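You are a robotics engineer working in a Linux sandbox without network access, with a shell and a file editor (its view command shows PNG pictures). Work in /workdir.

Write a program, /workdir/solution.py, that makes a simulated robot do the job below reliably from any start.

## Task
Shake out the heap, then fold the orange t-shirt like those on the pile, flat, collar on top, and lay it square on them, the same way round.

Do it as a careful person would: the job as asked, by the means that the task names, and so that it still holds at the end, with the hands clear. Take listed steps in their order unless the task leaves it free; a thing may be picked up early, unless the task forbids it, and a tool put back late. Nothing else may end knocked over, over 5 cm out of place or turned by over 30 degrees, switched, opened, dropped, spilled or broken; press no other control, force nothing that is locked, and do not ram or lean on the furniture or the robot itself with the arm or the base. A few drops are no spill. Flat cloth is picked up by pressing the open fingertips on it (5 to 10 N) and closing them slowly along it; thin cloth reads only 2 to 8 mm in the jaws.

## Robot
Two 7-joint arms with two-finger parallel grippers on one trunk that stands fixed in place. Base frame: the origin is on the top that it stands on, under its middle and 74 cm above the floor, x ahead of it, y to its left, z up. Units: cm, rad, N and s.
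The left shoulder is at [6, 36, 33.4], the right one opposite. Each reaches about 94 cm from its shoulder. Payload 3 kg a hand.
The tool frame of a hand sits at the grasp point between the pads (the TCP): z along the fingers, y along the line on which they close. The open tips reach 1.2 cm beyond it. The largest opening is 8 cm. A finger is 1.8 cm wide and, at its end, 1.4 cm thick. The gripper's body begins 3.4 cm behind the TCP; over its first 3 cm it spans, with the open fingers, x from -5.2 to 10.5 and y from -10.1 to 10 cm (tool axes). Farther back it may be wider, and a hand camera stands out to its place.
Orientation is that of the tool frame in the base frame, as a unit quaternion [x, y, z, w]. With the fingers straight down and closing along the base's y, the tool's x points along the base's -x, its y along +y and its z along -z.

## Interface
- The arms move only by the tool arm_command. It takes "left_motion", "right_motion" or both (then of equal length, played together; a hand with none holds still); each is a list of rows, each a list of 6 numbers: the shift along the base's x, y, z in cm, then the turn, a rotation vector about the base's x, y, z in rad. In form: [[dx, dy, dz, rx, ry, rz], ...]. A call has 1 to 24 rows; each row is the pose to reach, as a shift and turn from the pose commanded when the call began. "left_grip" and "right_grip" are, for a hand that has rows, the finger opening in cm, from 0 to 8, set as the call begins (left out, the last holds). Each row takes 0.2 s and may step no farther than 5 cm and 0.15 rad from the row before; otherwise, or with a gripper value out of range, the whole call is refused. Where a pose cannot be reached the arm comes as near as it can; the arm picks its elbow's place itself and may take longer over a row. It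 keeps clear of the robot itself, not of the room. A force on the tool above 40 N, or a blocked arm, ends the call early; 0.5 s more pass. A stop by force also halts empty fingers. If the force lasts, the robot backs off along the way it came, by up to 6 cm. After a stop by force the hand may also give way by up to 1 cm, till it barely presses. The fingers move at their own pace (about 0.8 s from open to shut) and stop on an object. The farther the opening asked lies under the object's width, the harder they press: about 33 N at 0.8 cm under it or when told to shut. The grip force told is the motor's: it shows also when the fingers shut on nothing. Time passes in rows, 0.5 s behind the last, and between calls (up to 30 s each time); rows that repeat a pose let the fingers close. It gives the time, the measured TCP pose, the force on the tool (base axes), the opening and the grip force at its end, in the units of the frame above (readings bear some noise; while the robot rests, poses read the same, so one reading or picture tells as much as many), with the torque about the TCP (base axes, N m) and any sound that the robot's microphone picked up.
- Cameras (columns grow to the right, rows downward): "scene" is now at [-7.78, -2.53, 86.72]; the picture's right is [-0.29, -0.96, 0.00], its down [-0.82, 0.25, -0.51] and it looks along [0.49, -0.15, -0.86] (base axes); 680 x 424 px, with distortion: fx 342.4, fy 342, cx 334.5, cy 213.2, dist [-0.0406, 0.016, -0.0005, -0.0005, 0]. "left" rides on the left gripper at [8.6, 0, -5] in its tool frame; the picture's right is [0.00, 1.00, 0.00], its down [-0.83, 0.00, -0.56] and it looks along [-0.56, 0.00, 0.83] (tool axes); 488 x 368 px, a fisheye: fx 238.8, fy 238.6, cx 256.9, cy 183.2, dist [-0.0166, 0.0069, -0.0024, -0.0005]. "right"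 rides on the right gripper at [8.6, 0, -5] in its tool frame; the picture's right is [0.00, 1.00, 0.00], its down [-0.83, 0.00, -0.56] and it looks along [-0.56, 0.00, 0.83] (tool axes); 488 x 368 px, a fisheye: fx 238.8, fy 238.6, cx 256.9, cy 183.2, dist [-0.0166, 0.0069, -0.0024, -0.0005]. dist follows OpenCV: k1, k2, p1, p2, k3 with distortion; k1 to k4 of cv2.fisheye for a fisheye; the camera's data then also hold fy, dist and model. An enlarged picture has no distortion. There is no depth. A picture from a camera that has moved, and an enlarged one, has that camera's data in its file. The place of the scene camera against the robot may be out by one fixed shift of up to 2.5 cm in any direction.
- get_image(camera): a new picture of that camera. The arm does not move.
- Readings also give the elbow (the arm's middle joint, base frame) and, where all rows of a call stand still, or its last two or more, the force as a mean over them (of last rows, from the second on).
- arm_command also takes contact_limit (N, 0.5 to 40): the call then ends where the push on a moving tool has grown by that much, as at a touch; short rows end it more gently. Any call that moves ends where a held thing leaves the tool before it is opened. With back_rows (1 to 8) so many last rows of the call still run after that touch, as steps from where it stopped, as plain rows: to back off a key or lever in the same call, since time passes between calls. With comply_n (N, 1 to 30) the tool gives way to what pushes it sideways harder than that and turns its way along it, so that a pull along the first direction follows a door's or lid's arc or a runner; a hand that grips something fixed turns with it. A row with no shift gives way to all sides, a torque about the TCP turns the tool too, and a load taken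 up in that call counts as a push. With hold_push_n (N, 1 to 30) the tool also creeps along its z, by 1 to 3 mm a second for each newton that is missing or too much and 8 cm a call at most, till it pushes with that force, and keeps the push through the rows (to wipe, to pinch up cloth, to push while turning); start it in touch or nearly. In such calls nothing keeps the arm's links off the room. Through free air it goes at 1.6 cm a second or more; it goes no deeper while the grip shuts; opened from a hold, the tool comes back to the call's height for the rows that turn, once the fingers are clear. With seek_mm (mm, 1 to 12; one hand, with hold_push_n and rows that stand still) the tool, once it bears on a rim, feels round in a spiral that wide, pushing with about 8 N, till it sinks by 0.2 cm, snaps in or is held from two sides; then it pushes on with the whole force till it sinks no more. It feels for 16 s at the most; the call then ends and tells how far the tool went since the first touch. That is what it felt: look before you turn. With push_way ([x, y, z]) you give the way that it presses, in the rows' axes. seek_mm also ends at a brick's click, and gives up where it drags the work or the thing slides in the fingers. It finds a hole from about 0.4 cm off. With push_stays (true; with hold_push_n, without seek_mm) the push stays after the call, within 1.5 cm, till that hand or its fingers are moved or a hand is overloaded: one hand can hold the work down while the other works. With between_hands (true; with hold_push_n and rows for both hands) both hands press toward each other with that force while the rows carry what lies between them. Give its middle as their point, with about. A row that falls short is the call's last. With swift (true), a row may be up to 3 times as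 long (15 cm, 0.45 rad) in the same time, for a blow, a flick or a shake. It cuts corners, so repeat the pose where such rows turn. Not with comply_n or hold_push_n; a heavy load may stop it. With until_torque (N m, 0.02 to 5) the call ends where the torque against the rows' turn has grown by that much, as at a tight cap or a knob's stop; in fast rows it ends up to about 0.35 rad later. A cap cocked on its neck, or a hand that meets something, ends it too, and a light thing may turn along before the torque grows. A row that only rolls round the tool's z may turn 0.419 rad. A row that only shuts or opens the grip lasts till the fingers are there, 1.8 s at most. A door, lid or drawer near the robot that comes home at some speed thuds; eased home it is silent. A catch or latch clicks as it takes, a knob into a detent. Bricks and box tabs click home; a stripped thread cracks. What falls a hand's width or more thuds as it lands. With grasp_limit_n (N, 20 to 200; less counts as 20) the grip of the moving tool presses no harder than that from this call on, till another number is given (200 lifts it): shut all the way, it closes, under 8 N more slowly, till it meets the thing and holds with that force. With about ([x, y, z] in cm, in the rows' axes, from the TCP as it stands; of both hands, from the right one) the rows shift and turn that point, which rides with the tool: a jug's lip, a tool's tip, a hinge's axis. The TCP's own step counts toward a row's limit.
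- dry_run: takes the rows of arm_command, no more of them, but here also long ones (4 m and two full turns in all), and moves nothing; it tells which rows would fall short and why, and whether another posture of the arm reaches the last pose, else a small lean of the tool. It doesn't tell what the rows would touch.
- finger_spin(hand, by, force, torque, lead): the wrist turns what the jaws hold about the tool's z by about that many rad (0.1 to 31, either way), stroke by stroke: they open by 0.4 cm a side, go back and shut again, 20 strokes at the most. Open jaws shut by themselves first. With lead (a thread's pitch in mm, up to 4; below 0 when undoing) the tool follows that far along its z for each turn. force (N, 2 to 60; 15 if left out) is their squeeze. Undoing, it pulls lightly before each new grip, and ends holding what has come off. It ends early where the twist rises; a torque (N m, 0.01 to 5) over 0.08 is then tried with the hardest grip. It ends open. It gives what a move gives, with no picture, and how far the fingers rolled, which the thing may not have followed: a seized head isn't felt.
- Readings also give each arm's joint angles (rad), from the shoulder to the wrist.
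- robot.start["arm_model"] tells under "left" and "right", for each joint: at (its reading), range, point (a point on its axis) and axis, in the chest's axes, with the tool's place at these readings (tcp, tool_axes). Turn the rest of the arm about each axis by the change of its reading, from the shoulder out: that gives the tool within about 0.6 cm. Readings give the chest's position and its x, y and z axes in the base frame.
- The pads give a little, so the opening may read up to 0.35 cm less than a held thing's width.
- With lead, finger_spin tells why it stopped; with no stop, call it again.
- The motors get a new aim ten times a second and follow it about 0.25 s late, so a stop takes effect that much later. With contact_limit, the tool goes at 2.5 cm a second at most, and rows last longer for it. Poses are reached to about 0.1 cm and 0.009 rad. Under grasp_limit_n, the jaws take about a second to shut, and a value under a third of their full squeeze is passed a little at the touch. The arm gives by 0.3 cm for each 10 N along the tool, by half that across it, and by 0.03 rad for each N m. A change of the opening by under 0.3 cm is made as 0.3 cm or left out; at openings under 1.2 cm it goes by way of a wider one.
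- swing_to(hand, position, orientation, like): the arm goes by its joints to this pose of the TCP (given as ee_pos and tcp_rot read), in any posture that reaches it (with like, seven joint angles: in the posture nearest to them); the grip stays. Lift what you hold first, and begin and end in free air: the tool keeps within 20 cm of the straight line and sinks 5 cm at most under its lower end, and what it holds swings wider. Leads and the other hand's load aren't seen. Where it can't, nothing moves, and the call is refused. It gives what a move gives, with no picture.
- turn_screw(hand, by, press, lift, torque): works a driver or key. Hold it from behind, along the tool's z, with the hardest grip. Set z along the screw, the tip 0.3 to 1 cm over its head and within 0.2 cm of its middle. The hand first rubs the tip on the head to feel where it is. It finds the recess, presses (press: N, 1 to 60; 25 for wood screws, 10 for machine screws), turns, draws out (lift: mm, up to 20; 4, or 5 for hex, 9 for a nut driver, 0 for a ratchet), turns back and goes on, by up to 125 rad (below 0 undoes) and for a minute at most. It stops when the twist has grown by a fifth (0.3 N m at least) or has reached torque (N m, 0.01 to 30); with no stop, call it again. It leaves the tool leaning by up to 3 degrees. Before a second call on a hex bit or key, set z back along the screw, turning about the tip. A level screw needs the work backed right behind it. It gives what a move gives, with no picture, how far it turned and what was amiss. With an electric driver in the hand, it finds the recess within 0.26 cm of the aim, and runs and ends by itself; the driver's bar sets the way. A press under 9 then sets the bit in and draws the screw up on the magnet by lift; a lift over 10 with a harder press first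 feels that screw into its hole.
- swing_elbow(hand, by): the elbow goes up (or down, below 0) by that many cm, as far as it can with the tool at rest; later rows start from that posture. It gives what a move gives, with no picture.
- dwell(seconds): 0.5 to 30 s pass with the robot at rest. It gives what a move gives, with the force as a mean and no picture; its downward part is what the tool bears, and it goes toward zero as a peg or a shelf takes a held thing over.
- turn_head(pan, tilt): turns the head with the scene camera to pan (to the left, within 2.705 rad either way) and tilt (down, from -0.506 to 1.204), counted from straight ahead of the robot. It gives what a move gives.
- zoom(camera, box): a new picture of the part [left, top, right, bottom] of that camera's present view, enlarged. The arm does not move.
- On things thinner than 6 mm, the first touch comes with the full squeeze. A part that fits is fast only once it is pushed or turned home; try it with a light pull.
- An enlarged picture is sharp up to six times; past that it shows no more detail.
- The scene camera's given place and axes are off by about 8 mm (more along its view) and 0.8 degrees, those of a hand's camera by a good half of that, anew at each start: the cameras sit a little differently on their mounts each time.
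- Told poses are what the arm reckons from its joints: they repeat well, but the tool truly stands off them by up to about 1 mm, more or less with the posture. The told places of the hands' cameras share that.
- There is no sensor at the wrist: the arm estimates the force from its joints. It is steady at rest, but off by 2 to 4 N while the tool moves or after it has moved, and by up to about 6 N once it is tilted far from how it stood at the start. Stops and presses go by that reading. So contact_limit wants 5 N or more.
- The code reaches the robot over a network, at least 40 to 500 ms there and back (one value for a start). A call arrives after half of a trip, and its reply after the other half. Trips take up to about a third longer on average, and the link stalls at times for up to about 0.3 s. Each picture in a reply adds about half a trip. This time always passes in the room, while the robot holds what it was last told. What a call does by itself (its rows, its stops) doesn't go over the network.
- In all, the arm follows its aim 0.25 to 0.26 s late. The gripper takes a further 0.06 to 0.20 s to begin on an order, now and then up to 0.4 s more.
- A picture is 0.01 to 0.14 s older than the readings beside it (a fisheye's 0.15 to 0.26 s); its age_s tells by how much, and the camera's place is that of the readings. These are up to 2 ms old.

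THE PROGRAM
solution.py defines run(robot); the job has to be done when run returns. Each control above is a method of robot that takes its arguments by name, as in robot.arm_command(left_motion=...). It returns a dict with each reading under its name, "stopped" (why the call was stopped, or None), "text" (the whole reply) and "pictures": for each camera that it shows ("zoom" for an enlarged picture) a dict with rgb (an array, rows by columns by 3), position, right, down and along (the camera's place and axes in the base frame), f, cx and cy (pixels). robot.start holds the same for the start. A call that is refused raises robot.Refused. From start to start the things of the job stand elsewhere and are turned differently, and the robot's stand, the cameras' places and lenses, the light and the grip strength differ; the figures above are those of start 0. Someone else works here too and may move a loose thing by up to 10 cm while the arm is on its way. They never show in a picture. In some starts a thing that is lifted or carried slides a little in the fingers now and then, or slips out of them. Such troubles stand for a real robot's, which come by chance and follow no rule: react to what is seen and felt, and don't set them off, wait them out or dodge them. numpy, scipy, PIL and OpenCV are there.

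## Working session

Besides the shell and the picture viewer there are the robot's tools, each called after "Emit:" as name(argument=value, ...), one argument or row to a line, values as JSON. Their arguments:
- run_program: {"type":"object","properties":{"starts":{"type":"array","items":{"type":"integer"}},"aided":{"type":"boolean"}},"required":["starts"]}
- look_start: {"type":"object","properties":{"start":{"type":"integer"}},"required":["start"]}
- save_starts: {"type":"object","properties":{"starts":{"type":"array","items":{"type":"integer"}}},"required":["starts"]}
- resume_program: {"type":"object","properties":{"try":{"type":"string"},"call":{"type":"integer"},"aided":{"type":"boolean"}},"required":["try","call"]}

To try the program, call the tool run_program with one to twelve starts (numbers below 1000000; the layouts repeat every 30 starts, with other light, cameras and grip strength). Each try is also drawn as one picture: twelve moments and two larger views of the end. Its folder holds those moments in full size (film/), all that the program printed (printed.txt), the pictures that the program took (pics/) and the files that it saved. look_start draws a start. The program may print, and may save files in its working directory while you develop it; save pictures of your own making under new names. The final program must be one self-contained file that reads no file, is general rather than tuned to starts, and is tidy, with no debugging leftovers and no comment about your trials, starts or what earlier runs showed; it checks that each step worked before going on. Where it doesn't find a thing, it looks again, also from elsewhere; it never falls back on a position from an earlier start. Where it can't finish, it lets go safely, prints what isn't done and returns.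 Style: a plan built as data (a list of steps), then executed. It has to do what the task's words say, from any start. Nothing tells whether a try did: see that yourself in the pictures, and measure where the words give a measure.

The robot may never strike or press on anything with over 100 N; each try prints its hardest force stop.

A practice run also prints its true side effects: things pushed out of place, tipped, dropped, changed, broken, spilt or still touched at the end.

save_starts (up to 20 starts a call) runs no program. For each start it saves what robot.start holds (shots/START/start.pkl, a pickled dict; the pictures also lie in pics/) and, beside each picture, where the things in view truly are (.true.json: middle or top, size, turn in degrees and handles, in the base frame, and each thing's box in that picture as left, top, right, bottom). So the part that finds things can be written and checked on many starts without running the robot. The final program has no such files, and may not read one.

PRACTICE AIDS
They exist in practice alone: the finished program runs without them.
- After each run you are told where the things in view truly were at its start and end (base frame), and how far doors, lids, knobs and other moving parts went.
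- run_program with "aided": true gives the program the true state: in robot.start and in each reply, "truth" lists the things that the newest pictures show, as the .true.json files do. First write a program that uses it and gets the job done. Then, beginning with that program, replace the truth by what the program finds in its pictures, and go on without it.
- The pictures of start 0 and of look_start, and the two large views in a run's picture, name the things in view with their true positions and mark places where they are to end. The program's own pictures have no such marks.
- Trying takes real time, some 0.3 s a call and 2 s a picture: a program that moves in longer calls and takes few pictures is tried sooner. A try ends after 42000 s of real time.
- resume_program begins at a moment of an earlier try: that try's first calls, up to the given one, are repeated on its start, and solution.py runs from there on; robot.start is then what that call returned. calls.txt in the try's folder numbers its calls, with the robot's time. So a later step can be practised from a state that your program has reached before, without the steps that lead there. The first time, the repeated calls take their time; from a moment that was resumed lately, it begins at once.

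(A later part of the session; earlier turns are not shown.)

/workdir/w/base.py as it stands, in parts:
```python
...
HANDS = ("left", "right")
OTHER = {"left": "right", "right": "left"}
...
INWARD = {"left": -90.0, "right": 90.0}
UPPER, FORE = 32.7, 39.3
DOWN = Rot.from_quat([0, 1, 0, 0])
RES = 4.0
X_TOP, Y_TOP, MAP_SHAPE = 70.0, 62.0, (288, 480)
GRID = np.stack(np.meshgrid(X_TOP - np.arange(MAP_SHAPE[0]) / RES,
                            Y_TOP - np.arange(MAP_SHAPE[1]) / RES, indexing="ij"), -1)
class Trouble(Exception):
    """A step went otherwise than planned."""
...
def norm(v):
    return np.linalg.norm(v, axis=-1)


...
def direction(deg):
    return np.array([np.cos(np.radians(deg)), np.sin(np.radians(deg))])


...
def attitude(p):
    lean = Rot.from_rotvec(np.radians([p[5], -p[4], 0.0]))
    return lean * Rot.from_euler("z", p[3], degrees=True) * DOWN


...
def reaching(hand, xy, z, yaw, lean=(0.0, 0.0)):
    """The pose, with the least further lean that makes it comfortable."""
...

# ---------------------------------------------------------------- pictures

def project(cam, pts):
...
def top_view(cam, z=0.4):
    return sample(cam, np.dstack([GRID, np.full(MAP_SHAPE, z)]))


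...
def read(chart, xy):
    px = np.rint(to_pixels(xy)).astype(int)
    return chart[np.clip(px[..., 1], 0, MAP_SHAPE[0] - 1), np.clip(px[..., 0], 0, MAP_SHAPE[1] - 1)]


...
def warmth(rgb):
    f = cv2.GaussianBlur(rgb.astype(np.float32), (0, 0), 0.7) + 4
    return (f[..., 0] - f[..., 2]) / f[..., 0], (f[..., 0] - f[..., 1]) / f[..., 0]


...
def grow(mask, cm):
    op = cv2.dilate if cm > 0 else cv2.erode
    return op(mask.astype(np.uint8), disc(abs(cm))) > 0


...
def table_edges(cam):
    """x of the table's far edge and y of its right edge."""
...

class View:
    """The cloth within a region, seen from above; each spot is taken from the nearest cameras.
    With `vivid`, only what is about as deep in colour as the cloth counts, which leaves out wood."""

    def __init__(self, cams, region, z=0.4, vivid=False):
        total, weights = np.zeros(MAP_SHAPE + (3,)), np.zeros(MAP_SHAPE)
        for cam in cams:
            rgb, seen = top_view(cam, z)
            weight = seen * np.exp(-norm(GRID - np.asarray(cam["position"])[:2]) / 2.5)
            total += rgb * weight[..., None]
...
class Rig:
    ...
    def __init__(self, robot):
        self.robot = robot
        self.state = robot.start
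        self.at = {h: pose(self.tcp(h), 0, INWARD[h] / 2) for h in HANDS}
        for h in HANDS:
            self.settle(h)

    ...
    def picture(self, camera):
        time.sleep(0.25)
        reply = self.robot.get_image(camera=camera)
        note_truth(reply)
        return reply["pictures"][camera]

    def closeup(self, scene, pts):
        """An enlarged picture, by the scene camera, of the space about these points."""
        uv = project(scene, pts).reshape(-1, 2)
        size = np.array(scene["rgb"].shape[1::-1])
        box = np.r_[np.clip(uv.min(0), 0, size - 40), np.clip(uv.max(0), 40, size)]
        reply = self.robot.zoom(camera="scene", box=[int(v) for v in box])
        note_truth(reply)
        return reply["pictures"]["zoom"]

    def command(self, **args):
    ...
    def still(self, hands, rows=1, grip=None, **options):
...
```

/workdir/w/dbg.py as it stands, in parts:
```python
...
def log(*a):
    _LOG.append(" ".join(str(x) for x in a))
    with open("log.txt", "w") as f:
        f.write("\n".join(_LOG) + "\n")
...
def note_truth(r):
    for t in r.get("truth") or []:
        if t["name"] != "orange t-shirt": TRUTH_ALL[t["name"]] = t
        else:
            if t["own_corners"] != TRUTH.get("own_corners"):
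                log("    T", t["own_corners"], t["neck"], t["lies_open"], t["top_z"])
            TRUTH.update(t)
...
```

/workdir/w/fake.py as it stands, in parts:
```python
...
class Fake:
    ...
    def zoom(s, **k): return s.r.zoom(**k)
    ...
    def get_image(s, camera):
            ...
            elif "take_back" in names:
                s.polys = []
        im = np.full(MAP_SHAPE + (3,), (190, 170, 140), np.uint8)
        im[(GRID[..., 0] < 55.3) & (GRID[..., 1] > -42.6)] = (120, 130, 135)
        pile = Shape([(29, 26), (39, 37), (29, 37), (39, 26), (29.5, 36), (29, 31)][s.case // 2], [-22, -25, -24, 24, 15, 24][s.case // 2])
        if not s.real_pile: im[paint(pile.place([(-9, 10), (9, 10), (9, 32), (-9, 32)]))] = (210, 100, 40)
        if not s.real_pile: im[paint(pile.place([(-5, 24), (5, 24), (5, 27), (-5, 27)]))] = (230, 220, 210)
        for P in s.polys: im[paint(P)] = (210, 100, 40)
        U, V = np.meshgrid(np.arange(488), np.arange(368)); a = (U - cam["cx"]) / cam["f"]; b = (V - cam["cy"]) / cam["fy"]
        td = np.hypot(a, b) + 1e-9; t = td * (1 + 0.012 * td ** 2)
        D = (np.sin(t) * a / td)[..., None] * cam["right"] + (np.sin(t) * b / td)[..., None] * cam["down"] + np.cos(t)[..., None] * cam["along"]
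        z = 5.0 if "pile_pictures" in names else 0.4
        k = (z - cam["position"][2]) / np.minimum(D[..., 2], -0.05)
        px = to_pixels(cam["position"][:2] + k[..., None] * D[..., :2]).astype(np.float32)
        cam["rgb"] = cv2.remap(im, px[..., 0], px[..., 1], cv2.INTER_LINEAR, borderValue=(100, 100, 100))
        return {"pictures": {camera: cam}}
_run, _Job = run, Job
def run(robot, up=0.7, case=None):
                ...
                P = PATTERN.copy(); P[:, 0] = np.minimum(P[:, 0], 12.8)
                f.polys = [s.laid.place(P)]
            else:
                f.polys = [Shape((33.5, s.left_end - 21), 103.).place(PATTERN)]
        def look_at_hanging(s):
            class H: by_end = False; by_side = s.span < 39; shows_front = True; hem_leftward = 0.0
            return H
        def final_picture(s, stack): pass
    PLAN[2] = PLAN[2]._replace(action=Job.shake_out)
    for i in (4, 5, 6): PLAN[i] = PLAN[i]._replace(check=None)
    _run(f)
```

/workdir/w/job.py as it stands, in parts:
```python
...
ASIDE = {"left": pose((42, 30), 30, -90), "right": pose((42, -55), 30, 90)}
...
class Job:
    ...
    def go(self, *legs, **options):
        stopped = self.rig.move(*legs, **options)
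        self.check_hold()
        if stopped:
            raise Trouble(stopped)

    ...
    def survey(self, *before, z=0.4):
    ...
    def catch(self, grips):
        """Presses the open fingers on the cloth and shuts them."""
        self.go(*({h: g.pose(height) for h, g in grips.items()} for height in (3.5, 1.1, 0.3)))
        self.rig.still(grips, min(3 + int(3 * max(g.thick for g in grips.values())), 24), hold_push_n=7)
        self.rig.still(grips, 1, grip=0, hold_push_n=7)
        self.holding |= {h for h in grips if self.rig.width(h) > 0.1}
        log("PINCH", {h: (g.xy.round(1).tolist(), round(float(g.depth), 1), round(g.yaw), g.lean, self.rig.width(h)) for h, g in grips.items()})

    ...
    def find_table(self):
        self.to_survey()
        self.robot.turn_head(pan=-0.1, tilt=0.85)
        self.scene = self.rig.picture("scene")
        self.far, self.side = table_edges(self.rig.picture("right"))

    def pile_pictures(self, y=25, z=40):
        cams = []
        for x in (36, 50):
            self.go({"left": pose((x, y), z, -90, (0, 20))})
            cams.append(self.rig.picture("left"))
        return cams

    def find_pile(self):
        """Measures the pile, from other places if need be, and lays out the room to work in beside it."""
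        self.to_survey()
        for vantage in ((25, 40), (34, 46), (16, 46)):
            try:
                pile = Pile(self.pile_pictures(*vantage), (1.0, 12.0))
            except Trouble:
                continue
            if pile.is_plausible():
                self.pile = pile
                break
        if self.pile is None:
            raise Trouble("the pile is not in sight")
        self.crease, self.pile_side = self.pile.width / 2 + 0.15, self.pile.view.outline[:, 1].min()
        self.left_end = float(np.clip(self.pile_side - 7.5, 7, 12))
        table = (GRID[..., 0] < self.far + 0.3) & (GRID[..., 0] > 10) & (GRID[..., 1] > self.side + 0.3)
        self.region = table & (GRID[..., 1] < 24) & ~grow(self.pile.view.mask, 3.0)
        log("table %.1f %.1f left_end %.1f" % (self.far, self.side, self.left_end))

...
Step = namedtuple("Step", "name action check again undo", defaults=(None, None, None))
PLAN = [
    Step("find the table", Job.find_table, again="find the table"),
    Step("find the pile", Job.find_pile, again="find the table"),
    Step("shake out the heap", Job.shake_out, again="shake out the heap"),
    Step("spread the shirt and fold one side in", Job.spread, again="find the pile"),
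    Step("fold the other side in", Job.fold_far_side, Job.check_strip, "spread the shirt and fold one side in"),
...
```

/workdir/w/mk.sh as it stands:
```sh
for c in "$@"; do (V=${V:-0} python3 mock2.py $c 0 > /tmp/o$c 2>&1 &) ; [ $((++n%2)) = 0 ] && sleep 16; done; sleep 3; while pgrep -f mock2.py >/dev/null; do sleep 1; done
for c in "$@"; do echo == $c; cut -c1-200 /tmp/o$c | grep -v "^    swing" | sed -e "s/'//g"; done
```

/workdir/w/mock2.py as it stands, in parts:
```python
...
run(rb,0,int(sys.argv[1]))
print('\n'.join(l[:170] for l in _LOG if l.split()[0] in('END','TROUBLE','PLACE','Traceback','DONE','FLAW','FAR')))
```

View /tmp/a.png

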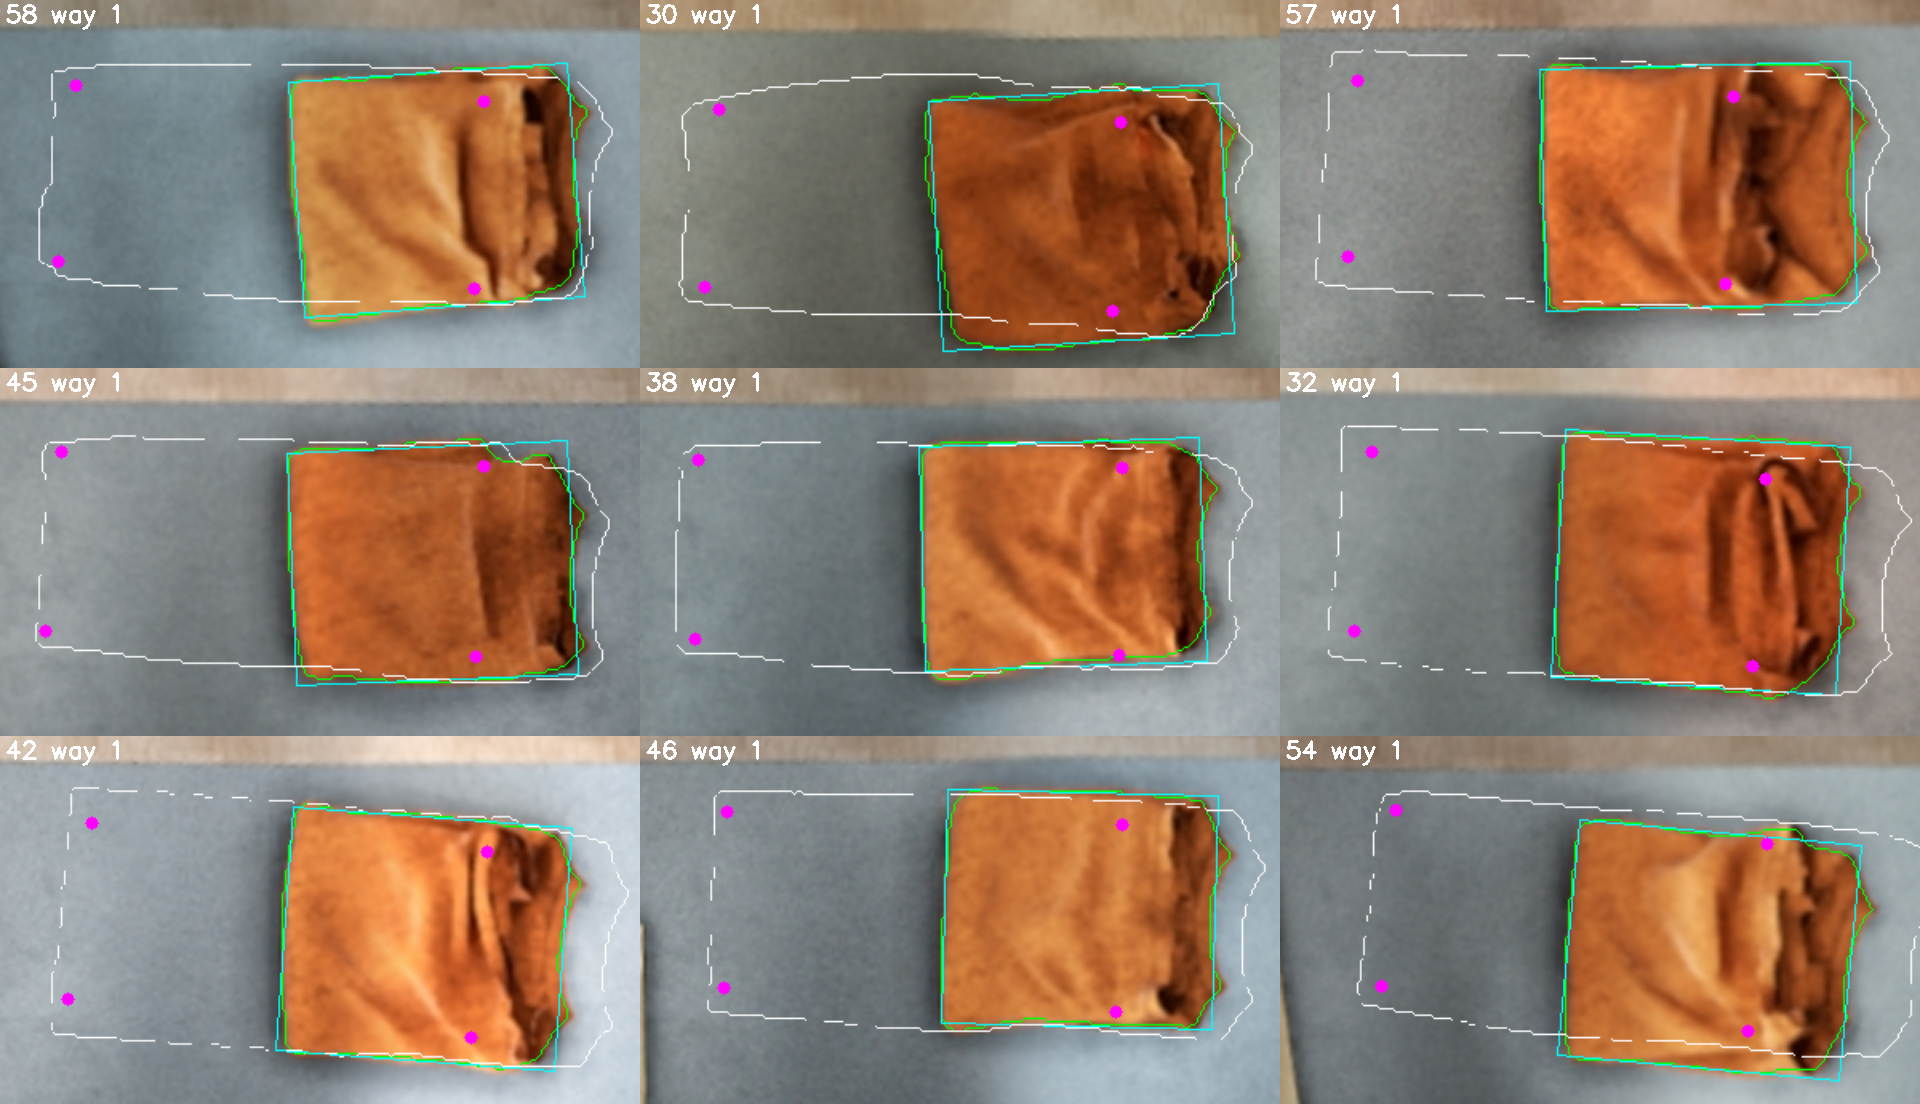

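```bash
cd /workdir/w; python3 - <<'EOF'
s=open('base.py').read()
def rep(a,b):
    global s
    assert s.count(a)==1,(a,s.count(a))
    s=s.replace(a,b)
rep('''UPPER, FORE = 32.7, 39.3
''','''UPPER, FORE = 32.7, 39.3
CAMERA_PLACE = np.array([8.6, 0.0, -5.0])
CAMERA_AXES = np.array([(0.0, -0.83, -0.56), (1.0, 0.0, 0.0)])
''')
rep('''# ---------------------------------------------------------------- pictures
''','''def looking_from(hand, eye, yaw):
    """The pose that puts the hand's camera at this point."""
    p = reaching(hand, eye[:2] + CAMERA_PLACE[0] * direction(yaw), eye[2] + CAMERA_PLACE[2], yaw)
    p[:3] = eye - attitude(p).apply(CAMERA_PLACE)
    return p


# ---------------------------------------------------------------- pictures
''')
rep('''class View:
''','''def remounted(cam, error):
    """A hand's picture, its camera shifted along the tool's x and y and turned about them by the error."""
    axes = np.array([cam["right"], cam["down"], cam["along"]])
    shift, turn = error.reshape(2, 2) @ CAMERA_AXES @ axes
    right, down, along = Rot.from_rotvec(np.radians(turn)).apply(axes)
    return {**cam, "position": cam["position"] + shift, "right": right, "down": down, "along": along}


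def mounting_error(pairs, region):
    """The error of a camera's mounting under which pairs of pictures, each from one spot, agree best.
    Also gives the largest difference in colour that is left."""
    shared = [region & grow(top_view(a, 1.0)[1] & top_view(b, 1.0)[1], -3.5) for a, b in pairs]

    def mismatch(error):
        def chart(cam):
            return cv2.GaussianBlur(warmth(top_view(remounted(cam, error), 1.0)[0])[0], (0, 0), 0.7 * RES)

        return np.concatenate([(chart(a) - chart(b))[both] for (a, b), both in zip(pairs, shared)])

    error = np.zeros(4)
    for _ in range(5):
        now = mismatch(error)
        slope = np.stack([(mismatch(error + step) - now) / 0.1 for step in 0.1 * np.eye(4)], -1)
        error -= np.linalg.solve(slope.T @ slope + 0.05 * np.eye(4), slope.T @ now + 0.05 * error)
    return error, np.abs(mismatch(error)).max(initial=0)


class View:
''')
rep('''        self.state = robot.start
''','''        self.state = robot.start
        self.mounting = {}
''')
rep('''        reply = self.robot.get_image(camera=camera)
        note_truth(reply)
        return reply["pictures"][camera]
''','''        cam = self.robot.get_image(camera=camera)["pictures"][camera]
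        return remounted(cam, self.mounting[camera]) if camera in self.mounting else cam
''')
rep('''        reply = self.robot.zoom(camera="scene", box=[int(v) for v in box])
        note_truth(reply)
        return reply["pictures"]["zoom"]
''','''        return self.robot.zoom(camera="scene", box=[int(v) for v in box])["pictures"]["zoom"]
''')
open('base.py','w').write(s)

s=open('job.py').read()
rep('''        self.far, self.side = table_edges(self.rig.picture("right"))
''','''        self.far, self.side = table_edges(self.rig.picture("right"))
        self.table = (GRID[..., 0] < self.far + 0.3) & (GRID[..., 0] > 10) & (GRID[..., 1] > self.side + 0.3)
        self.region = self.table & (GRID[..., 1] < 10)

    def calibrate(self):
        """Finds how each hand's camera sits on its mount, by turning it about its own place over the heap."""
        heap = self.survey().centre
        for hand in HANDS:
            if hand in self.rig.mounting:
                continue
            spot, cams = heap + (2, 0) - 7 * direction(INWARD[hand]), []
            for z, turn in ((46, 45), (46, -45), (21, -45), (21, 45)):
                self.go({hand: looking_from(hand, np.r_[spot, z], INWARD[hand] + turn), OTHER[hand]: ASIDE[OTHER[hand]]})
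                cams.append(self.rig.picture(hand))
            error, left_over = mounting_error([cams[:2], cams[2:]], grow(self.region, -2) & (norm(GRID - heap) < 20))
            log("CAL", hand, error.round(2).tolist(), "%.2f" % left_over)
            if left_over > 0.25 or np.abs(error).max() > 2.5:
                raise Trouble("the pictures of the heap do not agree")
            self.rig.mounting[hand] = error
''')
rep('''        table = (GRID[..., 0] < self.far + 0.3) & (GRID[..., 0] > 10) & (GRID[..., 1] > self.side + 0.3)
        self.region = table & (GRID''','''        self.region = self.table & (GRID''')
rep('''    Step("find the pile", Job.find_pile, again="find the table"),
''','''    Step("calibrate the hand cameras", Job.calibrate, again="find the table"),
    Step("find the table's edges anew", Job.find_table, again="find the table"),
    Step("find the pile", Job.find_pile, again="find the table"),
''')
rep('''        self.rig.still(grips, 1, grip=0, hold_push_n=7)
''','''        if self.rig.still(grips, 1, grip=0, hold_push_n=7):
            self.rig.still(grips, 1, grip=0)
''')
open('job.py','w').write(s)

s=open('fake.py').read()
s=s.replace('''    PLAN[2] = PLAN[2]._replace(action=Job.shake_out)
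    for i in (4, 5, 6): PLAN''','''    PLAN[-5] = PLAN[-5]._replace(action=Job.shake_out)
    for i in (-3, -2, -1): PLAN''')
s=s.replace('''        U, V = np.meshgrid''','''        told = cam; cam = remounted(cam, np.array({"left": (0.5, -0.7, 0.4, 0.3), "right": (-0.3, 0.4, 0.6, -0.8)}[camera]))
        U, V = np.meshgrid''')
s=s.replace('''        return {"pictures": {camera: cam}}''','''        return {"pictures": {camera: {**told, "rgb": cam["rgb"]}}}''')
open('fake.py','w').write(s)
EOF
sed -i "s/'DONE','FLAW','FAR')/'DONE','FLAW','FAR','CAL')/" mock2.py; V=1 bash mk.sh 0 | grep -E "calib|CAL|wall|TROUBLE|Trace|PLACE"
```

```text
  ok  t=5 [calibrate] l[ 48. -18.  41.] q3 0.0(0.0) q5 0.0 e 0.0 el 6 | r[ 42. -55.  30.] q3 -0.5(0.5) q5 0.2 e 0.0 el -11 | 33 wrist-hand
  ok  t=9 [calibrate] l[ 36. -18.  41.] q3 0.2(0.2) q5 0.0 e 0.0 el 13 | r[ 42. -55.  30.] q3 -0.5(0.5) q5 0.2 e 0.0 el -1 | 34 hand-fore
  ok  t=11 [calibrate] l[ 36. -18.  16.] q3 0.2(0.2) q5 0.1 e 0.0 el 14 | r[ 42. -55.  30.] q3 -0.5(0.5) q5 0.2 e 0.0 el -1 | 34 hand-fore
  ok  t=14 [calibrate] l[ 48. -18.  16.] q3 -0.1(0.2) q5 0.1 e 0.0 el 18 | r[ 42. -55.  30.] q3 -0.5(0.5) q5 0.2 e 0.0 el -1 | 35 hand-fore
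  ok  t=17 [calibrate] l[42. 30. 30.] q3 -0.4(0.4) q5 0.3 e 0.0 el -1 | r[ 36. -19.  41.] q3 0.0(0.4) q5 0.2 e 0.0 el -9 | 39 wrist-hand
  ok  t=20 [calibrate] l[42. 30. 30.] q3 -0.4(0.4) q5 0.3 e 0.0 el -1 | r[ 48. -19.  41.] q3 0.2(0.2) q5 0.1 e 0.0 el -6 | 49 wrist-hand
  ok  t=22 [calibrate] l[42. 30. 30.] q3 -0.4(0.4) q5 0.3 e 0.0 el -1 | r[ 48. -19.  16.] q3 0.3(0.3) q5 0.1 e 0.0 el 3 | 50 hand-wrist
  ok  t=26 [calibrate] l[42. 30. 30.] q3 -0.4(0.4) q5 0.3 e 0.0 el -1 | r[ 36. -19.  16.] q3 0.2(0.3) q5 0.1 e 0.0 el 5 | 49 hand-wrist
wall 19
CAL left [0.47, -0.66, 0.43, 0.3] 0.01
CAL right [-0.29, 0.38, 0.58, -0.83] 0.01
TROUBLE the shirt does not lie open
PLACE -1.0 45
```

```bash
cd /workdir/w; wc -l dbg.py base.py job.py tail.py head.py strip.py; cat dbg.py; cat tail.py; cat head.py; cat strip.py
```

```text
   38 dbg.py
  540 base.py
  886 job.py
   12 tail.py
    6 head.py
    9 strip.py
 1491 total
import time, traceback
TRUTH = {}
TRUTH_ALL = {}
LIMIT = 20000
_LOG = []
_T = [time.time(), time.time()]
def wall(): return time.time() - _T[0]
def log(*a):
    _LOG.append(" ".join(str(x) for x in a))
    with open("log.txt", "w") as f:
        f.write("\n".join(_LOG) + "\n")
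def log_call(s, args):
    log("  t=%.1f" % s["t"], *["%s (%.1f %.1f %.1f) w%.2f F(%.0f %.0f %.0f) e%.0f q(%.1f %.1f %.1f %.1f %.1f %.1f %.1f)" % (h[0], *s[h + "_ee_pos"], s[h + "_width"], *s[h + "_ft_force"], s[h + "_elbow"][0], *s[h + "_joint angles"]) for h in HANDS],
        "%.0fs" % (time.time() - _T[1]), {k: v for k, v in args.items() if "motion" not in k} or "", s["stopped"] or "")
    _T[1] = time.time()
def note_truth(r):
    for t in r.get("truth") or []:
        if t["name"] != "orange t-shirt": TRUTH_ALL[t["name"]] = t
        else:
            if t["own_corners"] != TRUTH.get("own_corners"):
                log("    T", t["own_corners"], t["neck"], t["lies_open"], t["top_z"])
            TRUTH.update(t)
_N = [0]
def show(name, rgb, mask=None, pts=(), lines=()):
    im = cv2.resize(np.ascontiguousarray(rgb[:, :, ::-1]), None, fx=2, fy=2, interpolation=cv2.INTER_CUBIC)
    P = lambda p: np.int32(np.rint(to_pixels(np.array(p)[..., :2]) * 2 + 0.5))
    if mask is not None:
        cv2.drawContours(im, [c * 2 for c in borders(mask)], -1, (0, 255, 0), 1)
    for l in lines:
        cv2.polylines(im, [P(l)], True, (255, 255, 0), 1)
    for p in pts:
        cv2.circle(im, tuple(int(v) for v in P(p)), 4, (255, 0, 255), -1)
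    if TRUTH and im.shape[0] == 576:
        for n, p in zip("HHSSN", TRUTH["own_corners"] + [TRUTH["neck"]]):
            if p[2] < 9: cv2.putText(im, n, tuple(int(v) for v in P(p) + (-4, 4)), 0, 0.45, (255, 0, 0), 2)
    _N[0] += 1
    log("  show", _N[0], name)
    cv2.imwrite("d%02d_%s.png" % (_N[0], name), im)


_plain_run = run
def run(robot):
    try:
        _plain_run(robot)
    except KeyboardInterrupt:
        log("END time")
    except Exception:
        log(traceback.format_exc())
        print(traceback.format_exc()[-300:])
    print("wall %.0f" % wall())
"""Shakes out a crumpled t-shirt, folds it like those on the pile and lays it square on them.

The shirt is taken up and laid down until it hangs by one side, front toward the robot. It is then
drawn onto the table face down, both sides are folded in, the hem is laid over to the collar, and
the packet is turned over onto the pile. Lengths are in cm and angles in degrees, unless noted.
"""
import re,ast,sys
out=[]
for l in (open('/workdir/w/base.py').read()+open('/workdir/w/job.py').read()).split('\n'):
    t=l.strip()
    if t.endswith('#dbg') or re.match(r'(log|show|note_truth|log_call)\(',t): continue
    out.append(l)
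s=open('/workdir/w/head.py').read()+'\n'.join(out)
ast.parse(s); open(sys.argv[1],'w').write(s)
print(len(out),'lines; leftovers:',re.findall(r'\b(?:log|show|wall|LIMIT|TRUTH|truth|dbg)\b',s))
```

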